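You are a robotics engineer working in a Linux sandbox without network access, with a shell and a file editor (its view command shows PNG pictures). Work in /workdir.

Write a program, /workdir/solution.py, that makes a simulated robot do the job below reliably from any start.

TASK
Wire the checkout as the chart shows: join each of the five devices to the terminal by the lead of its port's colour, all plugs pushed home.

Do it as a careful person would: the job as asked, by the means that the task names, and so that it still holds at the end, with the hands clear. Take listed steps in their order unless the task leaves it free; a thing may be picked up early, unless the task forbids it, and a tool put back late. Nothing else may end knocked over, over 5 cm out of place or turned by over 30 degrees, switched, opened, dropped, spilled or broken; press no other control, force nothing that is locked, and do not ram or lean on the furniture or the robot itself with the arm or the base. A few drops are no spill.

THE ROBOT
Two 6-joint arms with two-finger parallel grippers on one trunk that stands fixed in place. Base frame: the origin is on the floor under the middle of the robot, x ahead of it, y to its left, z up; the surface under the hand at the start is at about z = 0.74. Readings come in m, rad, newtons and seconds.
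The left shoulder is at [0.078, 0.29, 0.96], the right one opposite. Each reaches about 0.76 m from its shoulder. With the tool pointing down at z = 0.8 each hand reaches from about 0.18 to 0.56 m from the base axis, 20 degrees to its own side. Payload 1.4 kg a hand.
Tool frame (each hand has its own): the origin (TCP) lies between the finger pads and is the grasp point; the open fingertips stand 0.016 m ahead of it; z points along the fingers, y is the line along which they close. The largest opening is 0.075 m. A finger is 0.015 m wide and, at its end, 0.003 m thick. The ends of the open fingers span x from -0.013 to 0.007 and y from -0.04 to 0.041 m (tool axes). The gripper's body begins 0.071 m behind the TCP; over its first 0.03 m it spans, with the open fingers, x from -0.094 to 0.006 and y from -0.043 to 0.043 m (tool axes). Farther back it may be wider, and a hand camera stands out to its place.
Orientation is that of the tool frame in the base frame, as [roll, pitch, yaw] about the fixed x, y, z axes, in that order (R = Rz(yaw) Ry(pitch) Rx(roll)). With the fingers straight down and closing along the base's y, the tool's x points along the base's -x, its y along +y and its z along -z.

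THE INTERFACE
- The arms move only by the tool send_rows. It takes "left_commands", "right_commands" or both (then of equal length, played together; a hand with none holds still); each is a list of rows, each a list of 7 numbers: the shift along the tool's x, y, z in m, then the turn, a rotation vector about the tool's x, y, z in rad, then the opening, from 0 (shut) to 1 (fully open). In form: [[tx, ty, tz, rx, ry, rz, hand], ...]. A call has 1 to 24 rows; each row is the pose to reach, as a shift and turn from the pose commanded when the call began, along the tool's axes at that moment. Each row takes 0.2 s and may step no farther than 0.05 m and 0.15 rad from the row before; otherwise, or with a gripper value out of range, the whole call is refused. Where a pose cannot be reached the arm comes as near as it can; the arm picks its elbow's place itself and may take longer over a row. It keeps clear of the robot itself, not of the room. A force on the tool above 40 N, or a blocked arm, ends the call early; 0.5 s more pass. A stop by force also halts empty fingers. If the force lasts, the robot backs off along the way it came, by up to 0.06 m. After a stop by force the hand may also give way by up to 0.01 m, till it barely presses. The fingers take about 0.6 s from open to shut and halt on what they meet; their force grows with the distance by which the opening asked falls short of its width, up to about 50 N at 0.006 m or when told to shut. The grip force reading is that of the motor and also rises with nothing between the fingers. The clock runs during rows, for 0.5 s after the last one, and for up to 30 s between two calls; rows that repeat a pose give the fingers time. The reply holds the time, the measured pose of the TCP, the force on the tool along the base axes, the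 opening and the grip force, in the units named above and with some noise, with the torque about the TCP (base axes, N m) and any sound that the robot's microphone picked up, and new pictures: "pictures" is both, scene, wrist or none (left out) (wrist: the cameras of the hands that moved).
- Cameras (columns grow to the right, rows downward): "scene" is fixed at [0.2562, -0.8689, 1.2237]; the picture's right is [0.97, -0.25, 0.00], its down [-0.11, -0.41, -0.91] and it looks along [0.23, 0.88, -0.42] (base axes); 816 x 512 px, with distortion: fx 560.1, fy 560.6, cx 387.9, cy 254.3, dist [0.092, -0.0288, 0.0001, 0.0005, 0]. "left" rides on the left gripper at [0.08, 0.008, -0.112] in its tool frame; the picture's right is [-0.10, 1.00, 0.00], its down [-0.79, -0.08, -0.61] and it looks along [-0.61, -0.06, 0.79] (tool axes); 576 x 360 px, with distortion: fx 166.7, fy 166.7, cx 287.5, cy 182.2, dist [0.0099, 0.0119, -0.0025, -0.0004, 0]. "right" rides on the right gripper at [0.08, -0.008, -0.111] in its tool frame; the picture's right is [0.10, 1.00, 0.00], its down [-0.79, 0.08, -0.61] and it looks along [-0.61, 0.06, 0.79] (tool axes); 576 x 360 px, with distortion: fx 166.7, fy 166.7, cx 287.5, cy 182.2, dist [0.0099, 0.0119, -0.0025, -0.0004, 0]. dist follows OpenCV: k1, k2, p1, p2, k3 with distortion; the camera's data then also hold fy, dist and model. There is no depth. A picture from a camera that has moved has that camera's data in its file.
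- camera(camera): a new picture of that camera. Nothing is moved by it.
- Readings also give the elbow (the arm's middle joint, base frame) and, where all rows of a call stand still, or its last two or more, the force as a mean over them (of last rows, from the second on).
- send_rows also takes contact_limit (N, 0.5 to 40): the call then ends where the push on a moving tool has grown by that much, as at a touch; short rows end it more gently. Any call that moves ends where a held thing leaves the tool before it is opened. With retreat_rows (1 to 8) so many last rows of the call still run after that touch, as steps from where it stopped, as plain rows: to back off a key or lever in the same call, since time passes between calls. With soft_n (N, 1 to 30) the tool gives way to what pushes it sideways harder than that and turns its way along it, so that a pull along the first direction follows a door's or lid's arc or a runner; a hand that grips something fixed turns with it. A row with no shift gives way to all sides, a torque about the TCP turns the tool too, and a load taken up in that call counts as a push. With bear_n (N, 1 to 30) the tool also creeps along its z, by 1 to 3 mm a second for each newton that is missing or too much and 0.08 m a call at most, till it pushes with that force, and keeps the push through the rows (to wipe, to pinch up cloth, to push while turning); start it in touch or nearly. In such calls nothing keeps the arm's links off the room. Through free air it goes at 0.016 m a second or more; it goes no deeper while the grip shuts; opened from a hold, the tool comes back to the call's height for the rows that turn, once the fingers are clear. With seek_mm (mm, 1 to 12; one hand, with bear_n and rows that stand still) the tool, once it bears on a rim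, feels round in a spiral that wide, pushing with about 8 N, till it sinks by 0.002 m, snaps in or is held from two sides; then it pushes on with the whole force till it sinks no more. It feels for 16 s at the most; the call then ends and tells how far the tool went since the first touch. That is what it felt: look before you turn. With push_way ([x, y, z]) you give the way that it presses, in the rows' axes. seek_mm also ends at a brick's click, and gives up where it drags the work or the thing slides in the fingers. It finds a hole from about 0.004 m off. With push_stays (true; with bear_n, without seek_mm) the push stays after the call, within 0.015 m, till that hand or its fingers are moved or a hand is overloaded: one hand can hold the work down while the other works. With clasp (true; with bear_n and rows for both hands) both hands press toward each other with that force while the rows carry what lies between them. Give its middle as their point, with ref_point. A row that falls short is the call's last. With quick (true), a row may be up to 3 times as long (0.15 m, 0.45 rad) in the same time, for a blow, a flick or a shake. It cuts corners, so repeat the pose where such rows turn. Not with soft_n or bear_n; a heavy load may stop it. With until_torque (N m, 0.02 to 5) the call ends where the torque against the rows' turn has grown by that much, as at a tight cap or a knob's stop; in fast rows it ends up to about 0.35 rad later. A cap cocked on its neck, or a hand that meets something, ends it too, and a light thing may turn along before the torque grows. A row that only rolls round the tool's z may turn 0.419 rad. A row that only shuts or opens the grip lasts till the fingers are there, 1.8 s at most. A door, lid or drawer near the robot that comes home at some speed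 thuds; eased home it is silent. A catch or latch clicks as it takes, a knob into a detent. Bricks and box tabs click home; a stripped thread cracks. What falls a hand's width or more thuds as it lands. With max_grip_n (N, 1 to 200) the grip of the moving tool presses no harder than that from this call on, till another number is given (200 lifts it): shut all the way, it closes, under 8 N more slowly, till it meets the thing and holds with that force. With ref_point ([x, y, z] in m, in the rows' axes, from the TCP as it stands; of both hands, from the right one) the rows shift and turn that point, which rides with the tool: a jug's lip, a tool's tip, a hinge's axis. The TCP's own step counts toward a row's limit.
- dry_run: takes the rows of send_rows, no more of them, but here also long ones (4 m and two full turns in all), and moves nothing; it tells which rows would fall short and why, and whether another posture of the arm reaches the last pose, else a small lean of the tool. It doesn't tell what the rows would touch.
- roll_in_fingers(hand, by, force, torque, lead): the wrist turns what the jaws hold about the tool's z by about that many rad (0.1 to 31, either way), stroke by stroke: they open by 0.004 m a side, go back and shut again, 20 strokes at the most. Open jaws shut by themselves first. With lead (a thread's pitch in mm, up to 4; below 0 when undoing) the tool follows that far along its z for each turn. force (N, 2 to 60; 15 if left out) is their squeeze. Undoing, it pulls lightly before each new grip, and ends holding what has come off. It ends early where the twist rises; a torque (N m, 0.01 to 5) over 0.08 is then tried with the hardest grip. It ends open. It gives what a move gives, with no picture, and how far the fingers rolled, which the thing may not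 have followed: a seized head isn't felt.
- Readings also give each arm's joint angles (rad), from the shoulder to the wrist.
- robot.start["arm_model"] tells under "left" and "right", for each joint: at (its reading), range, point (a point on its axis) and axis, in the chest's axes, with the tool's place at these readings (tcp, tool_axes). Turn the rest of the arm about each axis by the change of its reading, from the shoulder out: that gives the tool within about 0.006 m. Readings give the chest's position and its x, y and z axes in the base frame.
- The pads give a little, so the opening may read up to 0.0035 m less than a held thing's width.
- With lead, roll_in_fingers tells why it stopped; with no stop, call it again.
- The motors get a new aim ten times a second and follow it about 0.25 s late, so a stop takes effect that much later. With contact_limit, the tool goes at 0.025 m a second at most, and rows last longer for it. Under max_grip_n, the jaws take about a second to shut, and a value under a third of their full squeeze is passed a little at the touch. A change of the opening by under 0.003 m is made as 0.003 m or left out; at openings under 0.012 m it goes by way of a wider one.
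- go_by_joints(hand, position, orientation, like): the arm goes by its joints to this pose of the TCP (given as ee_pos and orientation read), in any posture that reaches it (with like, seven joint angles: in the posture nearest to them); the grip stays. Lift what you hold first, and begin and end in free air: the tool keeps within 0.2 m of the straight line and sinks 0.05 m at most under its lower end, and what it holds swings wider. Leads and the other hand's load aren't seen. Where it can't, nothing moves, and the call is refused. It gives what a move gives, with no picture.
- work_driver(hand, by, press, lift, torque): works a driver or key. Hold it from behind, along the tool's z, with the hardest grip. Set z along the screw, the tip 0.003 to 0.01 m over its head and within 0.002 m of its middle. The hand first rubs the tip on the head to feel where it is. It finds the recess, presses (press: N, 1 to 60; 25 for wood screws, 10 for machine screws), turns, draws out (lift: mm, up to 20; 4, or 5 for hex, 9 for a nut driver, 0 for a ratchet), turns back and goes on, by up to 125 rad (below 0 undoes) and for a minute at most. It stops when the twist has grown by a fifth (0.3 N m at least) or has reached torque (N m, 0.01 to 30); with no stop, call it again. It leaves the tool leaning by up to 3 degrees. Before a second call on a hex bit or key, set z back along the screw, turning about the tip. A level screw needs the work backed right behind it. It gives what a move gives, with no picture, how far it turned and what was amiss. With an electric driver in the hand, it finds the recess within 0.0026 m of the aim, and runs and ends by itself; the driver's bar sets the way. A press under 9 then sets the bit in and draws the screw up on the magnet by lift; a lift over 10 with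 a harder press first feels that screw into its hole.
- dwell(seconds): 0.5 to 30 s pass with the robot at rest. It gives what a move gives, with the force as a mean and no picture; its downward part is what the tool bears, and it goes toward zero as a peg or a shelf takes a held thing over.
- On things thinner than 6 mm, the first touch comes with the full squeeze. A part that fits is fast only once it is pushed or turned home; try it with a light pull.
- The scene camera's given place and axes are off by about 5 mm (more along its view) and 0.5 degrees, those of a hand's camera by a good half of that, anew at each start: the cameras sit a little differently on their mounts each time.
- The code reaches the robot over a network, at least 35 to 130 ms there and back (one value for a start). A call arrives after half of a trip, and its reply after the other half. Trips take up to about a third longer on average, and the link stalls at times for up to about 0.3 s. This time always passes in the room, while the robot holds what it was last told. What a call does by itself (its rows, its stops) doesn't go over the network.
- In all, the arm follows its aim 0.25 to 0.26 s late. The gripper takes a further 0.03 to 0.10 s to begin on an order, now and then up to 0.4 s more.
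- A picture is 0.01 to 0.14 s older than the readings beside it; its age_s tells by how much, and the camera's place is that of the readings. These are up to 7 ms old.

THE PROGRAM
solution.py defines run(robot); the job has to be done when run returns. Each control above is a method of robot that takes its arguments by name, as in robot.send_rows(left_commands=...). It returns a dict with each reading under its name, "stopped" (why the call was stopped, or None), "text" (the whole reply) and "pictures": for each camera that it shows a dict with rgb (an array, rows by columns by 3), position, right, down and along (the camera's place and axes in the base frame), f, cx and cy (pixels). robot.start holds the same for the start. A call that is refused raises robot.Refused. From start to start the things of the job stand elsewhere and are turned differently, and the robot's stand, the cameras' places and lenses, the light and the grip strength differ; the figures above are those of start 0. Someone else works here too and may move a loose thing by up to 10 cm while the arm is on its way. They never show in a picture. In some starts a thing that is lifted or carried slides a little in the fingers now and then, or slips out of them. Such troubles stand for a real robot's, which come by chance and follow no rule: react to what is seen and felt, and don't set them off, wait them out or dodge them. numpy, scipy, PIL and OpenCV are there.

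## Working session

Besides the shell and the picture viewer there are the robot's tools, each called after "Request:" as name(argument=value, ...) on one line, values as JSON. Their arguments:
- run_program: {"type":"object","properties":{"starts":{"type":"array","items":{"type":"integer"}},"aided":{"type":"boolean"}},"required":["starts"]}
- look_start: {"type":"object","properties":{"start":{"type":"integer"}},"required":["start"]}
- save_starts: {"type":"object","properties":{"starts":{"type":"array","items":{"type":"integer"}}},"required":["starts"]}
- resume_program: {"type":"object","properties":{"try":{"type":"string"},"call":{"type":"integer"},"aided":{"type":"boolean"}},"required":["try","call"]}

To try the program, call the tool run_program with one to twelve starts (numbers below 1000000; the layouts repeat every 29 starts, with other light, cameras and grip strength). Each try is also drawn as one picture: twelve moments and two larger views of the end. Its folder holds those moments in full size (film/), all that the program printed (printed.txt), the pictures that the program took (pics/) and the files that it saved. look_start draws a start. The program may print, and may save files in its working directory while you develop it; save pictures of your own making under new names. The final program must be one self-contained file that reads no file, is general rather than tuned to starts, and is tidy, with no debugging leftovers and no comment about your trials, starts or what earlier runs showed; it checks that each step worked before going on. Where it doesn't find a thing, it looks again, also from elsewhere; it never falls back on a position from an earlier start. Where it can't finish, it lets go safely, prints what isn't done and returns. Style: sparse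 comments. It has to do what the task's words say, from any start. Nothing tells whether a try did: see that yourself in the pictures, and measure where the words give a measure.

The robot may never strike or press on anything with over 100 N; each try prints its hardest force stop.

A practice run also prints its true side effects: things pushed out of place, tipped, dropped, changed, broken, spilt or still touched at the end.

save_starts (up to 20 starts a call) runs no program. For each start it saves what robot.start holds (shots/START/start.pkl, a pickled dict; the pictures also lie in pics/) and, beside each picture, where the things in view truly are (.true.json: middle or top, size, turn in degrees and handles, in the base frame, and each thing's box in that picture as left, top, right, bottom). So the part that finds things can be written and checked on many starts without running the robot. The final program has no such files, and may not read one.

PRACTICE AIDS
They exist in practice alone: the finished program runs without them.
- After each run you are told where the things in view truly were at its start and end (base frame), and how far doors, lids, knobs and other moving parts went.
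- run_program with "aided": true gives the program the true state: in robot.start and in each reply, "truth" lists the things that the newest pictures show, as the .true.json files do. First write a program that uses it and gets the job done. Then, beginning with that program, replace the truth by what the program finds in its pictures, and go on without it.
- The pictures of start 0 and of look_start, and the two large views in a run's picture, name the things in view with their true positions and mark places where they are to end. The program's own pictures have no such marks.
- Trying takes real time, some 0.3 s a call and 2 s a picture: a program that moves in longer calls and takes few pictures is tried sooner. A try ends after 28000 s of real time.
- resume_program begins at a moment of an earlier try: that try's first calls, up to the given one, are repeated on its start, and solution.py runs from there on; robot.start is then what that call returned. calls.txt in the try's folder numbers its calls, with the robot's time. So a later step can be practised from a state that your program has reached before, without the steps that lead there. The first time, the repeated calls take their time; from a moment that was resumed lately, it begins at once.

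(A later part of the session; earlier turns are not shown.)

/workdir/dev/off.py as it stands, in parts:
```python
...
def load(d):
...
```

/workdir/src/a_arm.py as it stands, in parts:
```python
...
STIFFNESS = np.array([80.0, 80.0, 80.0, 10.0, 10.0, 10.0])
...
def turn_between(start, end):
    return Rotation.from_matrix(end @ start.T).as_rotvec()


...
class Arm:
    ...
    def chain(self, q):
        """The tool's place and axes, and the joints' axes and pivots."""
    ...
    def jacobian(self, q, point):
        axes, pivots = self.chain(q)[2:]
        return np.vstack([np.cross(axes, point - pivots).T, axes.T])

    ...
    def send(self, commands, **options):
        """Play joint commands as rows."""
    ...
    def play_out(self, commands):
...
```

View /workdir/start0/pics/000_scene.png

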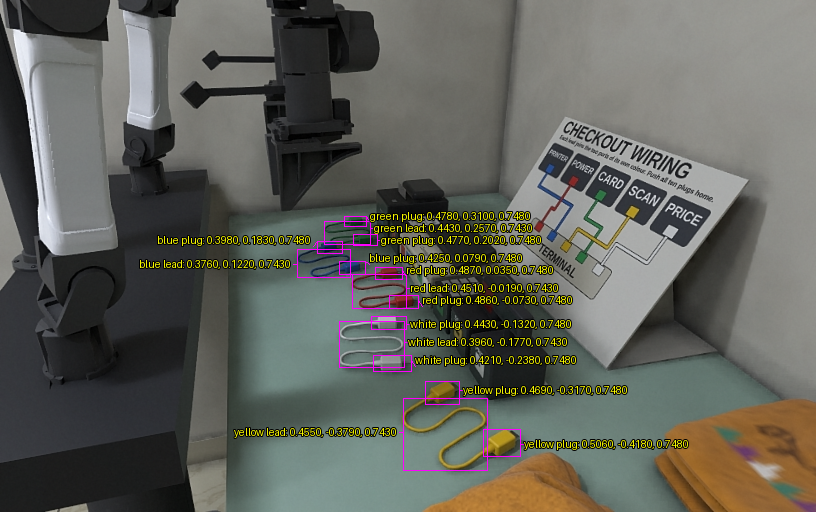

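```bash
cd /workdir; cat dev/off.py dev/w1.py dev/x1.py dev/e1.py dev/e2.py; ls runs; ls runs/018_start0 | head -20; grep -nE '====|TROUBLE|STOP|snap|shut' runs/018_start0/printed.txt | head -120
```

```text
import sys,pickle,time,glob
for f in ('a_arm','b_view','c_plug','d_job','e_plan'): exec(open(f'src/{f}.py').read())
np.set_printoptions(precision=4,suppress=True,linewidth=170)
class Rb:
    def __init__(s,st): s.start=st
def resid(row):
    o={0.0:[],LABEL:[]}
    for v in row.views:
        for i,h,px,sp in v.marks: o[h].append(px-v.project(row.middle(i)+h*UP))
    return {k:(len(x),np.median(np.abs(x),0)*1.48,np.std(x,0)) for k,x in o.items() if x}
def replay(d):
    L=pickle.load(open(d+'/log.pkl','rb')); rb=Rb(L[0])
    A=[Arm(rb,'left'),Arm(rb,'right')]; row=Row(A); n={'left':0,'right':0}
    for r in L[2:]:
        for a in A: a.read(r)
        for a in A:
            if a.name in r.get('pictures',{}):
                v=View(a,r['pictures'][a.name]); v.reply=r
                if not row.ports: row.begin(v); continue
                n[a.name]+=1
                if row.register(v,n[a.name]<5) and n[a.name]<12: row.discover(v)
    print(row.prune(),resid(row)); row.adjust(); row.truth=L[0].get('truth')
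    return row

def load(d):
    D=pickle.load(open(d+'/log.pkl','rb')); rb=Rb(D['log'][0]); A=[Arm(rb,'left'),Arm(rb,'right')]
    for a,x in zip(A,D['arms']): a.__dict__.update(x)
    row=Row(A); row.yaw,row.distance,row.places=D['row']
    for x in D['ports']: p=Port(''); p.__dict__.update(x); row.ports.append(p)
    for x in D['views']:
        v=View.__new__(View); v.__dict__.update(x); v.arm=A[x['side']=='right']; v.rgb=v.rgb.astype(np.float32)/(0.7 if v.rgb.dtype==np.uint8 else 1); v.marks=[(row.ports[m[0]],*m[1:]) for m in x['marks']]; row.views.append(v)
    row.log=D['log']; row.by={getattr(v,'call',0):v for v in row.views}
    return row
def top(v,row,s0=-0.5,s1=0.45,d1=0.33,z=TABLE+0.008,cell=0.001):
    s,d=np.meshgrid(np.arange(s1,s0,-cell),np.arange(-0.04,d1,cell))
    P=row.point(s[...,None],d[...,None],z); im=v.sample(P)*np.where(v.sees(P),1,0.4)[...,None]
    return np.clip(im[...,::-1]*1.2,0,255).astype(np.uint8).copy(), (lambda p:(int((s1-row.spot(p)[0])/cell),int((row.spot(p)[1]+0.04)/cell)))
exec(open('dev/off.py').read())
D=pickle.load(open(sys.argv[1]+'/log.pkl','rb')); L=D['log']; rb=Rb(L[0]); A={k:Arm(rb,k) for k in('left','right')}
lo,hi=int(sys.argv[2]),int(sys.argv[3])
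txt={}
for l in open(sys.argv[1]+'/printed.txt'):
    w=l.split()
    if len(w)>1 and w[0].isdigit() and w[1] in('step','lean','check','hold'): txt[int(w[0])]=l.strip()[:80]
C={k:a.chain(a.q)[:2] for k,a in A.items()}; t0=0
for r in L[1:]:
    if 'args' not in r: continue
    k='left' if 'left_commands' in r['args'] else 'right'; a=A[k]; x=np.array(r['args'][k+'_commands'][-1]); p,R=C[k]; n=r['call']
    C[k]=p+R@x[:3],R@turn(x[3:6]); P0,B0=a.chain(a.q)[:2]; q0=a.q
    if n<lo-1 and not r['stopped']: t0=r['t']; continue
    a.read(r); P,B=a.chain(a.q)[:2]
    if lo<=n<=hi and n in txt:
        s=txt[n]
        if 'lean' in s:
            qc=a.solve(*C[k],a.q)[0]; q=q0 if r['stopped'] else a.q
            if r['stopped']: P1,B1=P0,B0
            else: P1,B1=P,B
            J=a.jacobian(q,P1); W=np.linalg.solve(J.T,STIFFNESS*(qc-q))
            if float(s.split('F')[1].split()[0])>=float(sys.argv[4]): print(s,'| lag %.3f %.3f step %.3f %.3f'%(np.linalg.norm(C[k][0]-P1),np.linalg.norm(turn_between(B1,C[k][1])),np.linalg.norm(x[:3]),np.linalg.norm(x[3:6])),W[:3].round(1),W[3:].round(2),'dt %.1f'%(r['t']-t0),'STOP' if r['stopped'] else '','SNAP' if 'snap' in r['text'] else '')
        elif r.get('pictures'):
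            T=[t for t in r.get('truth',[]) if 'plug' in t['name']]
            t=min(T,key=lambda t:np.linalg.norm(t['centre']-P)) if T else {}
            print(s,'| TRUE',t.get('centre'),t.get('yaw'),t.get('tilt'),t.get('foot_top_z'))
    if r['stopped']: C[k]=P,B
    t0=r['t']
    if n>hi: break
def run(robot):
    st=robot.start
    print([k for k in st])
    m=st['arm_model']
    st.setdefault('pictures',{})['left']=dict(position=np.zeros(3),right=[1,0,0],down=[0,1,0],along=[0,0,1])
    a=Arm(robot,'left'); a.grip=0; a.command=a.q+np.array([-0.01,-0.0143,-0.0921,-0.2562,0.0316,-0.0016])
    P0,R0=a.chain(a.q)[:2]; tip=P0+[0.038,0,-0.008]
    per=a.jacobian(a.q,tip)[:3].T@[1,0,0]/STIFFNESS; print(per)
    def rep(tag,r):
        P,R=a.chain(a.q)[:2]; C,B=a.chain(a.command)[:2]
        print(tag,r['t'],((P-P0)*1000).round(1),np.degrees(turn_between(R0,R)).round(1),a.force,'lag %.3f %.3f'%(np.linalg.norm(C-P),np.linalg.norm(turn_between(R,B))),(a.command-a.q).round(3),[l for l in r['text'].split('\n') if not l.startswith(('t:','left','right','chest'))])
    for i in range(8):
        B=a.chain(a.command)[1]
        r=a.send([a.command+per*2],**MODE(B,i)); rep(i,r)
        if r['stopped']: break
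    print([t for t in a.send([a.command],pictures='both')['truth'] if t['name']=='blue plug'])
def main(job):
    row = job.row
    job.survey()
    print('ports', [(p.colour, round(row.place(p), 4)) for p in row.ports], row.yaw, row.distance)
    for place in np.linspace(row.places.min(), row.places.max(), 3): job.scan(place)
    for colour in ('red', 'blue', 'white', 'yellow'):
        for k in (1, 0):
          for tr in range(2):
            try:
                ports = [p for p in row.of_colour(colour) if not p.filled]
                plugs = sorted(job.plugs[colour], key=lambda p: row.spot(p.middle)[0])
                if not plugs: print('no plug'); break
                port, plug = ports[-1], plugs[-1]
                arm, ease = job.best_arm(grasp_pose(plug.middle, plug.yaw), grasp_pose(row.point(row.place(port), 0.015, PORT_Z), row.yaw))
                print('====', colour, arm.name, ease)
                if ease < 0: break
                job.insert(job.pick(arm, plug), port)
            except Trouble as e: print('TROUBLE', e)
            job.let_go(arm); job.scan(row.place(port) - 0.05); REC.camera(camera='scene')
            if port.filled: break
def main(job):
    arm = job.arms[0]
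    job.stow(job.arms[1])
    def show(tag): print(tag, 'meas', arm.chain(arm.q)[0], 'cmd', arm.chain(arm.command)[0], [l for l in REC.last['text'].split('\n') if not l.startswith(('left', 'right', 'chest'))], REC.last['stopped'])
    R = hand_axes(0, 0.6)
    arm.move(np.array([0.36, 0.1, 0.80]), R); show('a')
    arm.move(np.array([0.25, 0.1, 0.78]), R); show('b')
    arm.send([arm.command]); show('c')
    arm.play_out([arm.solve(arm.chain(arm.command)[0] + [0.11, 0, 0.02], R, arm.command)[0]]); show('d')
    arm.move(np.array([0.5, 0.2, 0.95]), R); show('e')
    rows = [[float(x) for x in (*arm.chain(arm.command)[1].T @ [0.04 * i, 0, 0], 0, 0, 0, 1)] for i in range(1, 9)]
    arm.read(REC.send_rows(left_commands=rows)); show('f')
    arm.read(REC.send_rows(left_commands=[[-x for x in r[:6]] + [1] for r in rows])); show('g')
002_start1
004_start0
005_start0
005_start4
006_start0
007_start0
008_start0
008_start5
009_start0
010_start0
011_start0
012_start0
013_start0
014_start0
015_start0
016_start25
017_start0
018_start0
calls.txt
film
film.png
log.pkl
pics
printed.txt
solution.py
22:42 ==== shift green [203.   47.4] -2 left 0.6 0 -> (array([259.3, 144. ]), 0) t 63.4
27:53 shut [-0.2 -0.1 -0.5] 0.0171 lift 0.0
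31:63 ==== shift red [35.1 37.6] -2 left 0.6 0 -> (array([ 19.3, 144. ]), 0) t 88.4
36:72 shut [-0.3 -0.4  0. ] 0.0173 lift 0.0
40:82 ==== wire blue [184.2 127.7] 16 left 0.6 0 -> 245.1 t 111.3
45:91 shut [1.1 0.2 0.3] 0.0171 lift 0.0
74:119   STOPPED stopped in row 1 (left hand): the arm was blocked; the commanded pose 
104:148   STOPPED stopped in row 1 (left hand): the arm was blocked; the commanded pose 
135:178   STOPPED stopped in row 1 (left hand): the arm was blocked; the commanded pose 
162:204   STOPPED stopped in row 1 (left hand): the arm was blocked; the commanded pose 
189:230   STOPPED stopped in row 1 (left hand): the arm was blocked; the commanded pose 
216:256   STOPPED stopped in row 1 (left hand): the arm was blocked (hand on something o
222:262 ==== wire blue [121.4  85.6] -38 left 0.6 0 -> 36.5 t 269.9
227:272 shut [ 1.   0.8 -0.6] 0.0167 lift 0.004
253:297   STOPPED stopped in row 1 (left hand): the arm was blocked; the commanded pose 
445:499 TROUBLE the blue plug did not go in
448:502 ==== wire blue [86.7 79.7] -41 left 0.6 0 -> 36.2 t 479.1
453:514 shut [ 0.6 -0.8 -0.1] 0.0169 lift 0.004
477:537   STOPPED stopped in row 1 (left hand): the arm was blocked; the commanded pose 
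504:563   STOPPED stopped in row 1 (left hand): the arm was blocked; the commanded pose 
508:567   STOPPED stopped in row 2 (left hand): the force on the tool passed its limit a
509:570 TROUBLE the left arm was stopped: stopped in row 2 (left hand): the force on the tool passed its limit at 40 N (the readings are from after the stop); the commanded pose is now the measured one
524:584 TROUBLE the blue plug is out of reach
525:584 ==== shift red [-56.4  99.2] 37 right 0.6 0 -> (array([-28.7, 128. ]), 0) t 568.4
530:595 shut [-2.1 -0.8 -1.8] 0.0171 lift 0.0
534:605 ==== shift yellow [-318.3   55.6] 20 right 0.6 0 -> (array([-364.7,  112. ]), 0) t 596.8
539:615 shut [-1.1  0.3 -1.5] 0.0171 lift 0.0
543:625 ==== wire white [-238.3  104.6] -13 right 0.6 0 -> -306.9 t 621.0
548:635 shut [-0.9 -1.1 -1.3] 0.0171 lift 0.0
575:661   STOPPED stopped in row 1 (right hand): the arm was blocked; the commanded pose
756:845   STOPPED stopped in row 1 (right hand): the arm was blocked; the commanded pose
762:855 TROUBLE the white plug did not go in
763:855 TROUBLE the blue plug cannot be moved
764:855 TROUBLE the blue plug cannot be moved
765:855 TROUBLE the blue plug cannot be moved
766:855 ==== wire yellow [-363.2  118.8] 11 right 0.6 0 -> -0.9 t 818.8
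768:857 TROUBLE the yellow plug is not where it was seen
771:860 ==== wire yellow [-361.4  121.6] 10 right 0.6 0 -> -0.9 t 825.0
776:869 shut [ 0.6  1.6 -0.6] 0.0169 lift 0.004
805:899   STOPPED stopped in row 1 (right hand): the arm was blocked; the commanded pose
837:930   STOPPED stopped in row 1 (right hand): the arm was blocked (hand on something 
838:930    ['heard: snap']
844:936 ==== shift white [-180.8   83.5] 11 right 0.6 0 -> (array([-188.7,  160. ]), 0) t 898.8
849:945 shut [ 0.3 -0.2 -0.5] 0.0169 lift 0.004
853:955 ==== shift yellow [-118.2  133.4] -71 left 0.6 0 -> (array([-124.7,  128. ]), 0) t 922.1
858:967 shut [-0.5  0.8 -1.6] 0.0169 lift 0.004
862:978 ==== wire yellow [-123.5  112.7] -63 right 0.6 0 -> -224.8 t 958.3
867:988 shut [ 0.7 -2.  -0. ] 0.0169 lift 0.004
925:1046   STOPPED stopped in row 1 (right hand): the force on the tool passed its limit 
926:1046    ['heard: snap']
930:1050 ==== wire white [-186.2  162.4] 6 right 0.6 0 -> -72.2 t 1028.6
935:1060 shut [ 0.7 -1.5  0.4] 0.0167 lift 0.004
984:1109   STOPPED stopped in row 1 (right hand): the arm was blocked; the commanded pose
985:1109    ['heard: snap']
991:1115 ==== wire white [-201.1   96.5] -46 right 0.6 0 -> -306.2 t 1090.5
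996:1124 shut [ 0.2 -1.2 -0.7] 0.0169 lift 0.004
1056:1182   STOPPED stopped in row 1 (right hand): the force on the tool passed its limit 
1116:1241   STOPPED stopped in row 1 (right hand): the arm was blocked; the commanded pose
1221:1352 TROUBLE the white plug did not go in
1232:1365 ==== wire white [-234.9   87.2] -13 right 0.6 0 -> -306.7 t 1319.5
1237:1375 shut [ 0.4 -1.8 -0.5] 0.0173 lift 0.0
1266:1403   STOPPED stopped in row 1 (right hand): the arm was blocked; the commanded pose
1470:1606   STOPPED stopped in row 1 (right hand): the arm was blocked; the commanded pose
1471:1606    ['heard: snap']
1475:1610 ==== shift red [-29.3 130.3] 1 right 0.6 0 -> (array([-28.7, 176. ]), 0) t 1529.6
1480:1620 shut [-1.3 -0.5 -1.8] 0.0169 lift 0.004
1486:1633 ==== wire green [256.5 145. ] -14 left 0.72 0 -> -146.5 t 1559.9
1491:1643 shut [-1.5 -0.2 -0.7] 0.0169 lift 0.004
1645:1803   STOPPED stopped in row 1 (left hand): the force on the tool passed its limit a
1680:1844 TROUBLE the green plug did not go in
1691:1855 ==== wire green [ -4.8 187.2] 64 right 0.6 0 -> -146.3 t 1772.7
1696:1866 shut [-1.  -0.9 -1.8] 0.0171 lift 0.004
1742:1912   STOPPED stopped in row 1 (right hand): the arm was blocked; the commanded pose
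1773:1942   STOPPED stopped in row 1 (right hand): the arm was blocked; the commanded pose
1887:2066 TROUBLE the green plug did not go in
1906:2091 ==== shift red [-72.5 152.9] -12 right 0.6 0 -> (array([  3.3, 176. ]), 0) t 2010.0
1911:2100 shut [ 0.5  0.3 -1.4] 0.0167 lift 0.004
1927:2122 ==== wire green [-129.5  103.6] 3 right 0.6 0 -> -147.1 t 2052.2
1929:2125 TROUBLE the green plug is not where it was seen
1950:2148 TROUBLE no blue plug was found
1971:2170 TROUBLE no blue plug was found
1986:2188   STOPPED stopped in row 5 (left hand): the arm was blocked; the commanded pose 
1987:2188 TROUBLE the left arm was stopped: stopped in row 5 (left hand): the arm was blocked; the commanded pose is now the measured one
1998:2199 TROUBLE the green plug cannot be moved
2009:2209 ==== wire green [-129.9  104.7] 5 right 0.6 0 -> -37.9 t 2196.4
2011:2212 TROUBLE the green plug is not where it was seen
2012:2212 ==== wire red [  3.2 176.5] -3 left 0.6 0 -> 70.2 t 2200.6
2017:2224 shut [ 0.4 -1.3  0.4] 0.0167 lift 0.004
2044:2250   STOPPED stopped in row 1 (left hand): the arm was blocked; the commanded pose 
2073:2278   STOPPED stopped in row 1 (left hand): the arm was blocked; the commanded pose 
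2074:2278    ['heard: snap']
2080:2286 ==== wire red [181.1  71.1] 27 left 0.6 0 -> 141.2 t 2276.2
2085:2296 shut [ 1.1 -0.7 -0.1] 0.0167 lift 0.004
2112:2322   STOPPED stopped in row 1 (left hand): the arm was blocked; the commanded pose 
2113:2322    ['heard: snap']
2127:2338 ==== wire green [-129.2  103.9] 3 right 0.6 0 -> -37.6 t 2337.3
2129:2341 TROUBLE the green plug is not where it was seen
2148:2362 TROUBLE no blue plug was found
2163:2380   STOPPED stopped in row 5 (left hand): the arm was blocked; the commanded pose 
2164:2380 TROUBLE the left arm was stopped: stopped in row 5 (left hand): the arm was blocked; the commanded pose is now the measured one
2183:2399 TROUBLE no blue plug was found
2194:2409 ==== wire green [-129.6  103.1] 5 right 0.6 0 -> -146.8 t 2456.2
2196:2412 TROUBLE the green plug is not where it was seen
2217:2438 ==== wire green [-127.3  104.7] -3 right 0.6 0 -> -146.8 t 2504.1
2219:2442 TROUBLE the green plug is not where it was seen
2240:2468 ==== wire green [-127.3  105.4] -4 right 0.6 0 -> -37.6 t 2553.4
2242:2472 TROUBLE the green plug is not where it was seen
2263:2495 TROUBLE no blue plug was found
2284:2521 TROUBLE no blue plug was found
2305:2543 TROUBLE no blue plug was found
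2326:2568 ==== wire green [-127.1  104.8] -3 right 0.6 0 -> -37.6 t 2731.4
2328:2572 TROUBLE the green plug is not where it was seen
2349:2598 ==== wire green [-127.3  105.2] -2 right 0.6 0 -> -146.8 t 2780.4
2351:2602 TROUBLE the green plug is not where it was seen
2362:2613 ==== wire green [-129.6  104.1] 5 right 0.6 0 -> -146.8 t 2803.2
2364:2616 TROUBLE the green plug is not where it was seen
```

```bash
cd /workdir; for r in 013 014 015; do echo == $r; tail -n 22 runs/${r}_start0/solution.py | head -5; tail -n 8 runs/${r}_start0/solution.py; cut -c1-260 runs/${r}_start0/printed.txt | head -30; done
```

```text
== 013

    def picture(self):
        return View(self, self.send([self.command], pictures="wrist")["pictures"][self.name])


        P,R=a.chain(a.q)[:2]; C,B=a.chain(a.command)[:2]
        print(tag,r['t'],((P-P0)*1000).round(1),np.degrees(turn_between(R0,R)).round(1),a.force,'lag %.3f %.3f'%(np.linalg.norm(C-P),np.linalg.norm(turn_between(R,B))),(a.command-a.q).round(3),[l for l in r['text'].split('\n') if not l.startswith(('t:','left','right','chest'))])
    for i in range(8):
        B=a.chain(a.command)[1]
        r=a.send([a.command+per*2],**MODE(B,i)); rep(i,r)
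        if r['stopped']: break
    print([t for t in a.send([a.command],pictures='both')['truth'] if t['name']=='blue plug'])
MODE=lambda B,i:dict(soft_n=30)
['stopped', 'text', 't', 'left_ee_pos', 'left_orientation', 'left_force', 'left_wrist_torque', 'left_opening', 'left_gripper_force', 'left_joint angles', 'left_elbow', 'right_ee_pos', 'right_orientation', 'right_force', 'right_wrist_torque', 'right_opening', '
[-0.00069375 -0.00223109 -0.00501918 -0.02204018  0.00192026  0.00038835]
0 281.7 [-3.5 -0.6 -2.2] [-0.   1.  -0.2] [ 0.  -0.1 -2. ] lag 0.000 0.000 [0. 0. 0. 0. 0. 0.] ['stops so far: 3', 'stopped in row 1 (left hand): the arm was blocked; the commanded pose is now the measured one']
[{'name': 'blue plug', 'centre': [0.506, 0.245, 0.774], 'size': [0.018, 0.016, 0.054], 'yaw': -90.0, 'tilt': 89, 'foot_top_z': [0.766, 0.783]}, {'name': 'blue plug', 'centre': [0.391, 0.119, 0.748], 'size': [0.018, 0.016, 0.054], 'yaw': -151.0, 'tilt': 90, 'fo
== 014

    def picture(self):
        return View(self, self.send([self.command], pictures="wrist")["pictures"][self.name])


        P,R=a.chain(a.q)[:2]; C,B=a.chain(a.command)[:2]
        print(tag,r['t'],((P-P0)*1000).round(1),np.degrees(turn_between(R0,R)).round(1),a.force,'lag %.3f %.3f'%(np.linalg.norm(C-P),np.linalg.norm(turn_between(R,B))),(a.command-a.q).round(3),[l for l in r['text'].split('\n') if not l.startswith(('t:','left','right','chest'))])
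    for i in range(8):
        B=a.chain(a.command)[1]
        r=a.send([a.command+per*2],**MODE(B,i)); rep(i,r)
        if r['stopped']: break
    print([t for t in a.send([a.command],pictures='both')['truth'] if t['name']=='blue plug'])
MODE=lambda B,i:dict(bear_n=float(min(30,16+2*i)),push_way=[float(x) for x in B.T@[1,0,0]])
['stopped', 'text', 't', 'left_ee_pos', 'left_orientation', 'left_force', 'left_wrist_torque', 'left_opening', 'left_gripper_force', 'left_joint angles', 'left_elbow', 'right_ee_pos', 'right_orientation', 'right_force', 'right_wrist_torque', 'right_opening', '
[-0.00069375 -0.00223109 -0.00501918 -0.02204018  0.00192026  0.00038835]
0 281.2 [ 5.5  0.1 -0.1] [-0.1 -0.3  0.2] [-20.1   0.9   0.5] lag 0.127 0.418 [-0.009 -0.032 -0.082 -0.302  0.035 -0.003] ['heard: snap', 'stops so far: 2']
1 281.9 [6.1 0.2 0.2] [-0.1 -0.1  0.2] [-27.    0.8   2. ] lag 0.144 0.481 [-0.01  -0.039 -0.084 -0.356  0.04  -0.001] ['stops so far: 2']
2 283.2 [ 1.5 -0.6 -1.8] [ 0.2  1.8 -0.1] [-1.7 -0.4 -2.9] lag 0.000 0.000 [0. 0. 0. 0. 0. 0.] ['stops so far: 3', 'stopped in row 1 (left hand): the arm was blocked; the commanded pose is now the measured one']
[{'name': 'blue plug', 'centre': [0.511, 0.245, 0.775], 'size': [0.018, 0.016, 0.054], 'yaw': -90.0, 'tilt': 88, 'foot_top_z': [0.766, 0.783]}, {'name': 'blue plug', 'centre': [0.393, 0.119, 0.748], 'size': [0.018, 0.016, 0.054], 'yaw': -155.0, 'tilt': 90, 'fo
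== 015
        for k, p in r.get('pictures', {}).items(): p['rgb'] = None
    pickle.dump(dict(log=LOG, arms=[plain(a) for a in job.arms], row=(job.row.yaw, job.row.distance, job.row.places), ports=[plain(p) for p in job.row.ports],
        views=[dict(plain(v), side=v.arm.name, marks=[(job.row.ports.index(m[0]), *m[1:]) for m in v.marks]) for v in job.row.views]), open('log.pkl', 'wb'))
def run(robot):
    global REC
        r = REC.robot.dry_run(left_commands=rows)
        return r['text'].replace('\n', ' | ')
    for tilt, yaw in ((0.6, 0), (0.3, 0), (0.0, 0), (0.6, -0.8), (0.6, 0.6)):
        for y in (0.0, 0.15, 0.3):
            for z in (0.76, 0.83, 0.88):
                for x in (0.33, 0.30, 0.27, 0.24):
                    p = np.array([x, y, z]); R = hand_axes(yaw, tilt)
                    print(tilt, yaw, p, 'cam', p + R @ arm.mount[0], 'ease %.2f' % arm.ease(p, R), dry(p, R)[:260])
0.6 0 [0.33 0.   0.76] cam [0.2013 0.0083 0.8068] ease 0.86 every row is in reach
0.6 0 [0.3  0.   0.76] cam [0.1713 0.0083 0.8068] ease 0.89 left hand would fall short: row 2 (row 2: the arm would meet the robot's body; short by 0.03 m and 0.0 rad; no clear posture reaches the last pose from here; it does with the tool turned by [-0.314, 0
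0.6 0 [0.27 0.   0.76] cam [0.1413 0.0083 0.8068] ease 0.83 left hand would fall short: row 2 (row 2: the arm would meet the robot's body; short by 0.069 m and 0.0 rad; no clear posture reaches the last pose from here; it does with the tool turned by [0.0, 0.5
0.6 0 [0.24 0.   0.76] cam [0.1113 0.0083 0.8068] ease 0.79 left hand would fall short: row 2 (row 2: the arm would meet the robot's body; short by 0.09 m and 0.0 rad; no clear posture reaches the last pose from here)
0.6 0 [0.33 0.   0.83] cam [0.2013 0.0083 0.8768] ease 0.82 every row is in reach
0.6 0 [0.3  0.   0.83] cam [0.1713 0.0083 0.8768] ease 0.86 every row is in reach
0.6 0 [0.27 0.   0.83] cam [0.1413 0.0083 0.8768] ease 0.88 every row is in reach
0.6 0 [0.24 0.   0.83] cam [0.1113 0.0083 0.8768] ease 0.87 every row is in reach
0.6 0 [0.33 0.   0.88] cam [0.2013 0.0083 0.9268] ease 0.78 every row is in reach
0.6 0 [0.3  0.   0.88] cam [0.1713 0.0083 0.9268] ease 0.81 every row is in reach
0.6 0 [0.27 0.   0.88] cam [0.1413 0.0083 0.9268] ease 0.83 every row is in reach
0.6 0 [0.24 0.   0.88] cam [0.1113 0.0083 0.9268] ease 0.82 every row is in reach
0.6 0 [0.33 0.15 0.76] cam [0.2013 0.1583 0.8068] ease 0.43 every row is in reach
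0.6 0 [0.3  0.15 0.76] cam [0.1713 0.1583 0.8068] ease 0.34 left hand would fall short: row 2 (row 2: the arm would meet the robot's body; short by 0.03 m and 0.0 rad; no clear posture reaches the last pose from here; it does with the tool turned by [-0.314, 0
0.6 0 [0.27 0.15 0.76] cam [0.1413 0.1583 0.8068] ease 0.26 left hand would fall short: row 2 (row 2: the arm would meet the robot's body; short by 0.069 m and 0.0 rad; no clear posture reaches the last pose from here; it does with the tool turned by [0.0, 0.5
0.6 0 [0.24 0.15 0.76] cam [0.1113 0.1583 0.8068] ease 0.19 left hand would fall short: row 2 (row 2: the arm would meet the robot's body; short by 0.09 m and 0.0 rad; no clear posture reaches the last pose from here)
0.6 0 [0.33 0.15 0.83] cam [0.2013 0.1583 0.8768] ease 0.52 every row is in reach
0.6 0 [0.3  0.15 0.83] cam [0.1713 0.1583 0.8768] ease 0.43 every row is in reach
0.6 0 [0.27 0.15 0.83] cam [0.1413 0.1583 0.8768] ease 0.36 every row is in reach
0.6 0 [0.24 0.15 0.83] cam [0.1113 0.1583 0.8768] ease 0.30 every row is in reach
0.6 0 [0.33 0.15 0.88] cam [0.2013 0.1583 0.9268] ease 0.63 every row is in reach
0.6 0 [0.3  0.15 0.88] cam [0.1713 0.1583 0.9268] ease 0.55 every row is in reach
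0.6 0 [0.27 0.15 0.88] cam [0.1413 0.1583 0.9268] ease 0.49 every row is in reach
0.6 0 [0.24 0.15 0.88] cam [0.1113 0.1583 0.9268] ease 0.44 every row is in reach
0.6 0 [0.33 0.3  0.76] cam [0.2013 0.3083 0.8068] ease 0.21 every row is in reach
0.6 0 [0.3  0.3  0.76] cam [0.1713 0.3083 0.8068] ease 0.09 left hand would fall short: row 2 (row 2: the arm would meet the robot's body; short by 0.033 m and 0.0 rad; no clear posture reaches the last pose from here; it does with the tool turned by [-0.314, 
0.6 0 [0.27 0.3  0.76] cam [0.1413 0.3083 0.8068] ease -0.03 left hand would fall short: row 2 (row 2: the arm would meet the robot's body; short by 0.07 m and 0.0 rad; no clear posture reaches the last pose from here; it does with the tool turned by [0.0, 0.5
0.6 0 [0.24 0.3  0.76] cam [0.1113 0.3083 0.8068] ease -0.95 left hand would fall short: row 2 (row 2: the arm would meet the robot's body; short by 0.09 m and 0.0 rad; no clear posture reaches the last pose from here)
0.6 0 [0.33 0.3  0.83] cam [0.2013 0.3083 0.8768] ease 0.31 every row is in reach
0.6 0 [0.3  0.3  0.83] cam [0.1713 0.3083 0.8768] ease 0.21 every row is in reach
```

```bash
cd /workdir; python3 dev/w1.py runs/018_start0 82 262 0 | cut -c1-220 | head -150
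```

```text
91 hold moved [ 0.1 -1.1  0.2] [ 0.2 -0.1  0.1] tip [ 0.1 -1.1  0.2] score 0.76  | TRUE [0.398, 0.182, 0.748] -77.0 90 [0.74, 0.756]
94 check moved [-0.  -0.1 -0.3] [-0.   1.4  0.1] tip [-0.  -0.1 -1. ] score 0.74 | TRUE [0.466, 0.24, 0.811] -91.0 91 [0.802, 0.819]
100   step [-7.7 -1.1 -0.4] [-0.  -0.  -0.2] | TRUE [0.487, 0.244, 0.775] -91.0 92 [0.766, 0.783]
109   lean [-0.8  0.1  0.1] [-0.  -0.1 -0. ] F 0.0 4.0 | lag 0.003 0.007 step 0.002 0.002 [ 3.8 -0.6 -1.5] [0.11 0.61 0.07] dt 0.8  
110   lean [-0.7  0.4  0.2] [ 0.  -0.2  0. ] F 0.0 2.4 | lag 0.004 0.006 step 0.002 0.002 [ 8.1 -1.  -1.9] [0.18 1.56 0.08] dt 0.7  
111   lean [3.3 0.  2.5] [-0.  -0.6  0.1] F 1.5 6.9 | lag 0.013 0.042 step 0.013 0.044 [ 5.8 -0.3 -1.9] [ 0.05  0.7  -0.  ] dt 0.8  
112   lean [ 3.5 -0.1  2.5] [-0.1 -0.7  0.1] F 3.0 7.5 | lag 0.025 0.078 step 0.013 0.039 [11.1 -0.9 -2.2] [0.17 1.58 0.02] dt 0.8  
113   lean [4.4 0.  1.9] [-0.  -0.4  0.1] F 4.5 11.5 | lag 0.038 0.124 step 0.013 0.038 [12.1 -0.9 -2.4] [0.17 1.43 0.02] dt 0.7  
114   lean [ 7.2  0.1 -1.2] [ 0.1 -0.4  0.3] F 6.0 11.2 | lag 0.050 0.162 step 0.013 0.041 [8.3 0.2 0.4] [-0.03  0.67 -0.1 ] dt 0.8  
115   step [ 7.  -0.2 -1.4] [ 0.1 -0.4  0.2] | TRUE [0.502, 0.245, 0.773] -90.0 91 [0.765, 0.782]
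116   lean [ 8.5 -0.3 -0.6] [ 0.  -0.7  0.2] F 9 15.7 | lag 0.076 0.244 step 0.028 0.088 [12.1  0.2  2. ] [-0.    1.13 -0.11] dt 0.9  
117   lean [11.6 -0.3  0.3] [ 0.  -1.1  0.2] F 12 15.1 | lag 0.101 0.319 step 0.028 0.083 [15.7  0.5  4. ] [-0.04  1.68 -0.15] dt 0.7  
118   lean [13.2  0.3  1.7] [ 0.  -0.9  0.2] F 15 17.6 | lag 0.127 0.402 step 0.027 0.077 [19.7  0.2  4.3] [ 0.02  1.99 -0.12] dt 0.8  
119   lean [10.7 -0.3 -1.6] [-0.   0.1 -0.1] F 21 0.2 | lag 0.180 0.573 step 0.055 0.171 [31.3 -0.4  4.9] [ 0.15  3.36 -0.1 ] dt 1.3 STOP 
120   step [10.8  0.1 -1.4] [0.  0.1 0. ] | TRUE [0.506, 0.245, 0.774] -91.0 91 [0.765, 0.782]
124 check moved [-0.1 -0.2 -0.3] [ 0.1 -0.2  0.1] tip [-0.1 -0.1 -0.2] score 0.6 | TRUE [0.473, 0.244, 0.807] -90.0 94 [0.797, 0.817]
130   step [-7.9 -0.1 -1.6] [0.  0.  0.2] | TRUE [0.487, 0.245, 0.773] -90.0 93 [0.764, 0.783]
139   lean [-2.3  0.6 -1.9] [0.  0.2 0.1] F 0.0 3.8 | lag 0.006 0.029 step 0.002 0.002 [ 9.6 -1.6 -1.6] [0.26 2.23 0.07] dt 0.8  
140   lean [ 0.3  0.2 -1.3] [-0.   0.   0.1] F 0.0 4.0 | lag 0.006 0.029 step 0.002 0.002 [ 7.5 -1.1 -1.5] [0.17 1.74 0.03] dt 0.7  
141   lean [ 0.9  0.3 -2.2] [0.  0.1 0.1] F 0.0 6.6 | lag 0.005 0.029 step 0.001 0.001 [ 9.  -1.2 -1.1] [0.2  2.16 0.03] dt 0.8  
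142   lean [ 3.6 -0.2 -0.3] [-0.  -0.3  0.1] F 0.0 5.2 | lag 0.007 0.034 step 0.002 0.001 [ 9.4 -1.1 -1.4] [0.18 2.23 0.01] dt 0.8  
143   lean [ 4.8 -0.5 -0.2] [-0.1 -0.3  0.1] F 1.5 6.3 | lag 0.007 0.013 step 0.013 0.043 [ 9.9 -1.3 -1.4] [0.22 2.01 0.01] dt 0.8  
144   lean [ 5.3 -0.8  0. ] [-0.1 -0.3 -0.1] F 3.0 9.6 | lag 0.019 0.052 step 0.013 0.042 [12.  -1.7 -1.5] [0.29 2.14 0.05] dt 0.7  
145   lean [ 6.4 -0.5 -0.9] [-0.  -0.3  0. ] F 4.5 7.4 | lag 0.031 0.095 step 0.013 0.042 [12.2 -1.1 -0.8] [ 0.18  1.94 -0.01] dt 0.8  
146   lean [ 8.1 -0.4 -0.4] [ 0.  -0.3  0.1] F 6.0 3.4 | lag 0.043 0.138 step 0.014 0.043 [10.8 -0.6 -0.5] [ 0.07  1.32 -0.06] dt 1.0  
147   step [ 6.4 -0.4 -1.9] [0.1 0.  0. ] | TRUE [0.502, 0.245, 0.773] -90.0 92 [0.764, 0.782]
148   lean [ 4.5 -0.3 -3.5] [0.1 0.5 0. ] F 9 0.2 | lag 0.071 0.231 step 0.028 0.093 [13.5 -0.2  0.1] [ 0.01  1.3  -0.1 ] dt 1.3 STOP 
149   step [ 6.  -0.4 -2.1] [ 0.   0.2 -0. ] | TRUE [0.501, 0.245, 0.773] -90.0 92 [0.764, 0.782]
153 check moved [ 0.   0.1 -0.1] [-0. -0.  0.] tip [ 0.   0.1 -0.1] score 0.81 f | TRUE [0.469, 0.245, 0.805] -90.0 93 [0.795, 0.814]
159   step [-6.  -0.8  2.1] [ 0.1 -0.2 -0. ] | TRUE [0.489, 0.244, 0.777] -90.0 93 [0.768, 0.786]
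168   lean [-0.5  0.8  2. ] [0.1 0.2 0.1] F 0.0 0.1 | lag 0.004 0.014 step 0.002 0.002 [ 4.3 -0.7 -2.1] [0.12 0.79 0.  ] dt 0.8  
169   lean [-0.7  0.6  0.3] [0.1 0.3 0.1] F 0.0 4.9 | lag 0.003 0.011 step 0.002 0.002 [ 5.5 -1.4 -1.9] [0.23 1.06 0.05] dt 0.7  
170   lean [2.6 0.3 2.7] [-0.  -0.4  0.1] F 1.5 1.2 | lag 0.008 0.025 step 0.014 0.049 [ 4.8 -1.  -1.8] [0.16 0.64 0.03] dt 0.8  
171   lean [3. 0. 3.] [-0.1 -0.4  0.1] F 3.0 3.9 | lag 0.020 0.065 step 0.013 0.041 [ 8.2 -1.7 -2. ] [0.3  1.08 0.06] dt 0.8  
172   lean [ 3.6 -0.   3.3] [-0.1 -0.5  0.1] F 4.5 11.0 | lag 0.033 0.106 step 0.013 0.041 [11.4 -2.3 -2.2] [0.4  1.46 0.09] dt 0.7  
173   lean [4.4 0.1 3.9] [-0.  -0.6  0.1] F 6.0 12.3 | lag 0.045 0.146 step 0.013 0.040 [15.1 -2.1 -2.6] [0.37 1.91 0.06] dt 0.9  
174   step [3.3 0.  2.9] [-0.1 -0.4  0.1] | TRUE [0.498, 0.245, 0.778] -90.0 93 [0.768, 0.787]
175   lean [4.4 0.  3.8] [-0.  -0.3  0.1] F 9 12.5 | lag 0.071 0.236 step 0.027 0.087 [17.4 -1.8 -3.2] [0.31 1.63 0.03] dt 1.0  
176   lean [ 4.5 -0.1  3.9] [-0.  -0.4  0.1] F 12 16.0 | lag 0.096 0.319 step 0.027 0.088 [23.3 -2.8 -3.6] [0.49 2.24 0.09] dt 0.7  
177   lean [ 5.2 -0.1  4.4] [-0.  -0.5  0.1] F 15 20.8 | lag 0.122 0.403 step 0.027 0.087 [28.3 -3.  -4. ] [0.53 2.67 0.09] dt 0.8  
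178   lean [-7.1  1.4 -2.6] [0.3 2.4 0. ] F 25 2.2 | lag 0.209 0.700 step 0.091 0.297 [41.7 -3.3 -4.2] [0.62 3.32 0.09] dt 1.3 STOP 
179   step [ 3.  -0.3  3.7] [-0.  0. -0.] | TRUE [0.498, 0.245, 0.779] -90.0 93 [0.77, 0.788]
183 check moved [ 0.  -0.1 -0. ] [ 0.  -0.2 -0. ] tip [ 0.  -0.2  0.1] score 0.6 | TRUE [0.474, 0.245, 0.807] -90.0 95 [0.797, 0.818]
189   step [-7.9  0.3  0.9] [-0.3  0.2 -0.1] | TRUE [0.487, 0.245, 0.776] -90.0 92 [0.767, 0.785]
196   lean [-1.3  1.  -0. ] [-0.  -0.1 -0.1] F 0.0 3.7 | lag 0.015 0.072 step 0.002 0.001 [ 8.9 -1.2  0.8] [0.35 2.77 0.13] dt 0.8  
197   lean [1.7 0.5 0.9] [-0.1 -0.3 -0.1] F 0.0 7.5 | lag 0.017 0.075 step 0.002 0.001 [ 7.4 -0.9  0.8] [0.29 2.44 0.11] dt 0.7  
198   lean [3.2 1.1 2.1] [-0.  -0.5  0.1] F 1.5 7.9 | lag 0.006 0.037 step 0.013 0.043 [ 9.5 -0.9  0.4] [0.28 2.55 0.09] dt 0.8  
199   lean [3.6 1.3 2.4] [-0.1 -0.5  0.1] F 3.0 6.7 | lag 0.007 0.010 step 0.013 0.040 [13.6 -1.3 -0.2] [0.38 3.08 0.12] dt 0.8  
200   lean [5.4 1.  0.9] [-0.1 -0.3  0.1] F 4.5 9.5 | lag 0.019 0.050 step 0.013 0.040 [10.9 -0.7  0.6] [0.28 2.23 0.08] dt 0.8  
201   lean [ 6.3  1.  -1.1] [-0.1 -0.2  0. ] F 6.0 8.8 | lag 0.032 0.092 step 0.013 0.043 [10.8 -0.6  2.3] [0.29 2.12 0.08] dt 0.7  
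202   step [ 5.4  0.1 -1.8] [-0.2 -0.  -0.2] | TRUE [0.5, 0.245, 0.773] -90.0 92 [0.764, 0.782]
203   lean [ 6.2  0.5 -1.1] [-0.2 -0.2 -0.1] F 9 8.7 | lag 0.059 0.179 step 0.028 0.092 [13.9 -0.7  3.3] [0.34 2.29 0.1 ] dt 0.9  
204   lean [-0.9 -0.2 -5.5] [-0.3  1.5 -0.4] F 12 -0.0 | lag 0.087 0.268 step 0.028 0.089 [17.9 -0.8  4.5] [0.41 2.69 0.12] dt 1.3 STOP 
205   step [ 2.4  0.  -3.7] [-0.4  0.7 -0.3] | TRUE [0.498, 0.245, 0.772] -90.0 92 [0.763, 0.78]
209 check moved [ 0.1 -0.   0.1] [0.1 0.7 0. ] tip [ 0.  -0.  -0.3] score 0.77 f | TRUE [0.475, 0.244, 0.809] -90.0 94 [0.799, 0.818]
215   step [-7.2 -2.1  0.8] [-0.  -0.4  0. ] | TRUE [0.488, 0.243, 0.775] -90.0 93 [0.766, 0.785]
222   lean [ 0.7 -1.1  0.3] [-0.  -0.2 -0. ] F 0.0 4.1 | lag 0.010 0.043 step 0.002 0.001 [ 5.1 -1.2 -0.8] [0.21 1.41 0.03] dt 0.8  
223   lean [ 2.1 -1.3  0.4] [-0.  -0.2 -0. ] F 0.0 4.9 | lag 0.010 0.045 step 0.002 0.002 [ 6.9 -1.4 -0.8] [0.25 1.83 0.05] dt 0.7  
224   lean [ 3.8 -1.4  1.1] [ 0.  -0.4 -0. ] F 1.5 5.5 | lag 0.002 0.007 step 0.013 0.043 [ 7.3 -1.  -0.6] [0.16 1.63 0.02] dt 0.8  
225   lean [ 4.2 -1.3  1.2] [ 0.  -0.3  0.1] F 3.0 2.3 | lag 0.015 0.039 step 0.013 0.041 [ 9.6 -0.9 -0.7] [ 0.15  1.8  -0.01] dt 0.8  
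226   lean [ 5.6 -0.8  0. ] [ 0.2 -0.2  0.1] F 4.5 8.6 | lag 0.027 0.084 step 0.013 0.042 [ 7.8 -0.7  0.1] [ 0.07  1.16 -0.03] dt 0.7  
227   lean [ 6.1 -0.9  0.5] [ 0.2 -0.2  0.1] F 6.0 7.2 | lag 0.040 0.127 step 0.014 0.044 [ 9.7 -0.7  0.3] [ 0.05  1.28 -0.06] dt 0.8  
228   step [ 5.  -0.7 -0.7] [ 0.2 -0.   0.1] | TRUE [0.5, 0.244, 0.774] -90.0 93 [0.765, 0.784]
229   lean [ 6.  -1.  -0.1] [ 0.2 -0.2  0.1] F 9 13.7 | lag 0.067 0.216 step 0.028 0.091 [11.4 -0.3  1. ] [-0.01  1.06 -0.11] dt 0.9  
230   lean [-4.8  0.5 -7.2] [0.5 2.4 0. ] F 12 0.5 | lag 0.094 0.305 step 0.028 0.089 [15.  -0.2  1.5] [-0.04  1.27 -0.13] dt 1.2 STOP 
231   step [ 1.5 -0.3 -3.2] [0.3 0.9 0.1] | TRUE [0.497, 0.245, 0.772] -90.0 92 [0.763, 0.781]
235 check moved [-0.2  0.  -0.9] [ 0.1 -5.8  0. ] tip [-0.3  0.   2. ] score 0.7 | TRUE [0.472, 0.246, 0.805] -90.0 94 [0.795, 0.815]
241   step [-8.1 -0.4 -2.9] [-0.4  0.1  0.5] | TRUE [0.487, 0.245, 0.773] -90.0 87 [0.764, 0.783]
246   lean [-0.3  0.2 -2. ] [ 0.   0.  -0.1] F 0.0 4.3 | lag 0.014 0.055 step 0.002 0.002 [ 7.3 -1.1 -1.7] [0.29 1.95 0.06] dt 0.7  
247   lean [ 1.2 -0.1 -3.2] [ 0.1  0.1 -0.2] F 0.0 4.8 | lag 0.013 0.053 step 0.002 0.002 [ 5.7 -1.2 -1.3] [0.29 1.61 0.09] dt 0.8  
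248   lean [ 4.2  0.1 -1.1] [ 0.  -0.5  0. ] F 1.5 1.5 | lag 0.005 0.019 step 0.014 0.049 [ 6.2 -0.7 -1.3] [0.2  1.44 0.04] dt 0.8  
249   lean [ 5.6 -0.1 -0.2] [ 0.  -0.7  0. ] F 3.0 6.8 | lag 0.009 0.021 step 0.013 0.041 [ 9.5 -1.  -1.5] [0.24 1.88 0.05] dt 0.7  
250   lean [ 7.3 -0.3  0.2] [-0.  -0.8 -0.1] F 4.5 10.4 | lag 0.020 0.059 step 0.013 0.040 [12.8 -1.5 -1.5] [0.34 2.38 0.1 ] dt 0.8  
251   lean [ 8.9 -0.3  0.2] [ 0.  -0.8  0. ] F 6.0 11.4 | lag 0.032 0.099 step 0.013 0.038 [15.8 -1.4 -1.6] [0.32 2.75 0.07] dt 0.8  
252   step [ 7.6 -0.6 -0.7] [ 0.1 -0.6 -0.1] | TRUE [0.502, 0.245, 0.775] -90.0 88 [0.766, 0.784]
253   lean [10.6 -0.8 -0.3] [ 0.1 -0.9 -0. ] F 9 9.2 | lag 0.056 0.182 step 0.027 0.088 [18.  -1.1 -1.1] [0.27 2.64 0.05] dt 1.0  
254   lean [11.8 -0.7  0.7] [ 0.1 -0.9  0. ] F 12 20.6 | lag 0.082 0.266 step 0.027 0.084 [24.4 -1.1 -1.4] [0.28 3.44 0.02] dt 0.7  
255   lean [13.8 -0.6  1.1] [ 0.1 -1.   0. ] F 15 23.8 | lag 0.107 0.348 step 0.027 0.084 [29.6 -1.1 -1.5] [0.29 4.02 0.01] dt 0.8  
256   lean [12.8 -0.6 -1.2] [ 0.  -0.3  0.2] F 25 1.7 | lag 0.197 0.650 step 0.093 0.302 [46.8 -1.6 -1.5] [0.42 5.67 0.02] dt 1.3 STOP 
257   step [13.7 -0.2 -0.7] [ 0.  -0.5  0.4] | TRUE [0.509, 0.245, 0.775] -90.0 88 [0.766, 0.784]
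```

```bash
cd /workdir; python3 - <<'E'
import pickle
D=pickle.load(open('runs/018_start0/log.pkl','rb'))
s=set(r['stopped'] for r in D['log'][1:] if r.get('stopped'))
for x in s: print(x)
print(D['log'][119]['text'])
print(D['log'][0]['arm_model']['left'])
E
cat > dev/x2.py <<'E'
def run(robot):
    st=robot.start
    st.setdefault('pictures',{})['left']=dict(position=np.zeros(3),right=[1,0,0],down=[0,1,0],along=[0,0,1])
    a=Arm(robot,'left'); a.grip=0
    np.set_printoptions(precision=3,suppress=True,linewidth=200)
    a.send([a.command]*2)
    P0,R0=a.chain(a.q)[:2]; tip=P0+[0.038,0,-0.008]
    per=a.jacobian(a.q,tip)[:3].T@[1,0,0]/STIFFNESS; print(per)
    def rep(tag,r,t0):
        P,R=a.chain(a.q)[:2]; C,B=a.chain(a.command)[:2]
        print(' ',tag,'dt %.2f'%(r['t']-t0),((P-P0)*1000).round(1),np.degrees(turn_between(R0,R)).round(1),a.force,'lag %.3f %.3f'%(np.linalg.norm(C-P),np.linalg.norm(turn_between(R,B))),(a.command-a.q).round(3),[l[:60] for l in r['text'].split('\n') if not l.startswith(('t:','left','right','chest','stops so'))])
    def ramp(name,dF,rows,mode,top=27):
        print('==',name)
        r=a.send([a.command]*2); base=a.command.copy(); F=0
        while F<top:
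            B=a.chain(a.command)[1]; t0=r['t']
            r=a.send([base+per*(F+dF*(i+1)/rows) for i in range(rows)],**mode(B,F+dF)); F+=dF
            if F>8 or r['stopped']: rep(F,r,t0)
            if r['stopped']: break
        else:
            a.play_out([base])
        a.send([a.command]*2)
    none=lambda B,F:{}
    ramp('1.5',1.5,1,none)
    ramp('0.75',0.75,1,none)
    ramp('3',3,1,none)
    ramp('4rows 1.5',1.5,4,none)
    ramp('24rows',24,24,none,24)
    ramp('8rows 4',4,8,none,24)
    ramp('contact',1.5,1,lambda B,F:dict(contact_limit=40))
    ramp('quick',1.5,1,lambda B,F:dict(quick=True))
    ramp('torque',1.5,1,lambda B,F:dict(until_torque=5))
    ramp('bear',1.5,1,lambda B,F:dict(bear_n=float(F),push_way=[float(x) for x in B.T@[1,0,0]]))
    print([t for t in a.send([a.command],pictures='both')['truth'] if t['name']=='blue plug'])
E
cat src/a_arm.py src/b_view.py dev/x2.py > solution.py
```

```text
stopped in row 1 (right hand): the force on the tool passed its limit at 49 N (the readings are from after the stop); the commanded pose is now the measured one
stopped in row 1 (left hand): the arm was blocked; the commanded pose is now the measured one
stopped in row 2 (left hand): the force on the tool passed its limit at 40 N (the readings are from after the stop); the commanded pose is now the measured one
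stopped in row 1 (left hand): the force on the tool passed its limit at 40 N (the readings are from after the stop); the commanded pose is now the measured one
stopped in row 5 (left hand): the arm was blocked; the commanded pose is now the measured one
stopped in row 1 (left hand): the arm was blocked (hand on something outside); the commanded pose is now the measured one
stopped in row 1 (right hand): the arm was blocked (hand on something outside); the commanded pose is now the measured one
stopped in row 1 (right hand): the arm was blocked; the commanded pose is now the measured one
stopped in row 1 (right hand): the force on the tool passed its limit at 40 N (the readings are from after the stop); the commanded pose is now the measured one
t: 146.0
left_ee_pos: [0.5008, 0.2441, 0.7862]
left_orientation: [-3.078, 0.637, -3.025]
left_force: [-0.2, -0.2, -1.7]
left_wrist_torque: [0.05, 0.02, -0.01]
left_opening: 0.0171
left_gripper_force: 49.9
left_joint angles: [0.14, 0.555, 0.0, 2.047, -0.094, 1.662, 0.206]
left_elbow: [0.2171, 0.2779, 1.1843]
right_ee_pos: [0.3433, -0.3531, 0.9766]
right_orientation: [3.073, 0.416, 3.089]
right_force: [0.0, 0.2, 0.5]
right_wrist_torque: [0.01, -0.03, 0.01]
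right_opening: 0.0
right_gripper_force: 34.6
right_joint angles: [-0.241, -0.141, 0.0, 1.979, 0.906, 1.428, -0.175]
right_elbow: [0.0429, -0.2962, 1.2211]
left joints allow a turn about the tool's z of: [2.269, -1.92]
chest position: [0.0002, 0.0, 0.96]
chest axes: [[1.0, 0.0, 0.0], [0.0, 1.0, 0.0], [0.0, 0.0, 1.0]]
stops so far: 1
stopped in row 1 (left hand): the arm was blocked; the commanded pose is now the measured one
{'at': [0.49742, 0.1974, 0.0, 1.5413, 1.39679, 1.56416, 0.49375], 'range': [[-2.58309, 3.01942], [-1.53589, 2.05949], [0.0, 0.0], [0.03491, 3.05433], [-1.53589, 1.53589], [0.03491, 3.10669], [-2.05949, 2.05949]], 'point': [[0.06, 0.3, -0.0409], [0.0776, 0.2904, 0.0], [0.0776, 0.2904, 0.0], [0.1231, 0.2657, 0.2589], [0.3442, 0.1457, 0.2771], [0.3793, 0.1267, 0.2033], [0.3447, 0.1452, 0.1678]], 'axis': [[0.0, 0.0, -1.0], [0.4771, 0.8788, 0.0], [0.0, 0.0, 0.0], [0.4771, 0.8788, 0.0], [0.4771, 0.8788, 0.0], [0.8788, -0.4771, 0.006], [-0.0021, 0.0087, 1.0]], 'slides': [False, False, False, False, False, False, False], 'tcp': [0.3009, 0.1442, 0.0367], 'tool_axes': [[-1.0, 0.0036, -0.0022], [0.0037, 1.0, -0.0087], [0.0021, -0.0087, -1.0]]}
```

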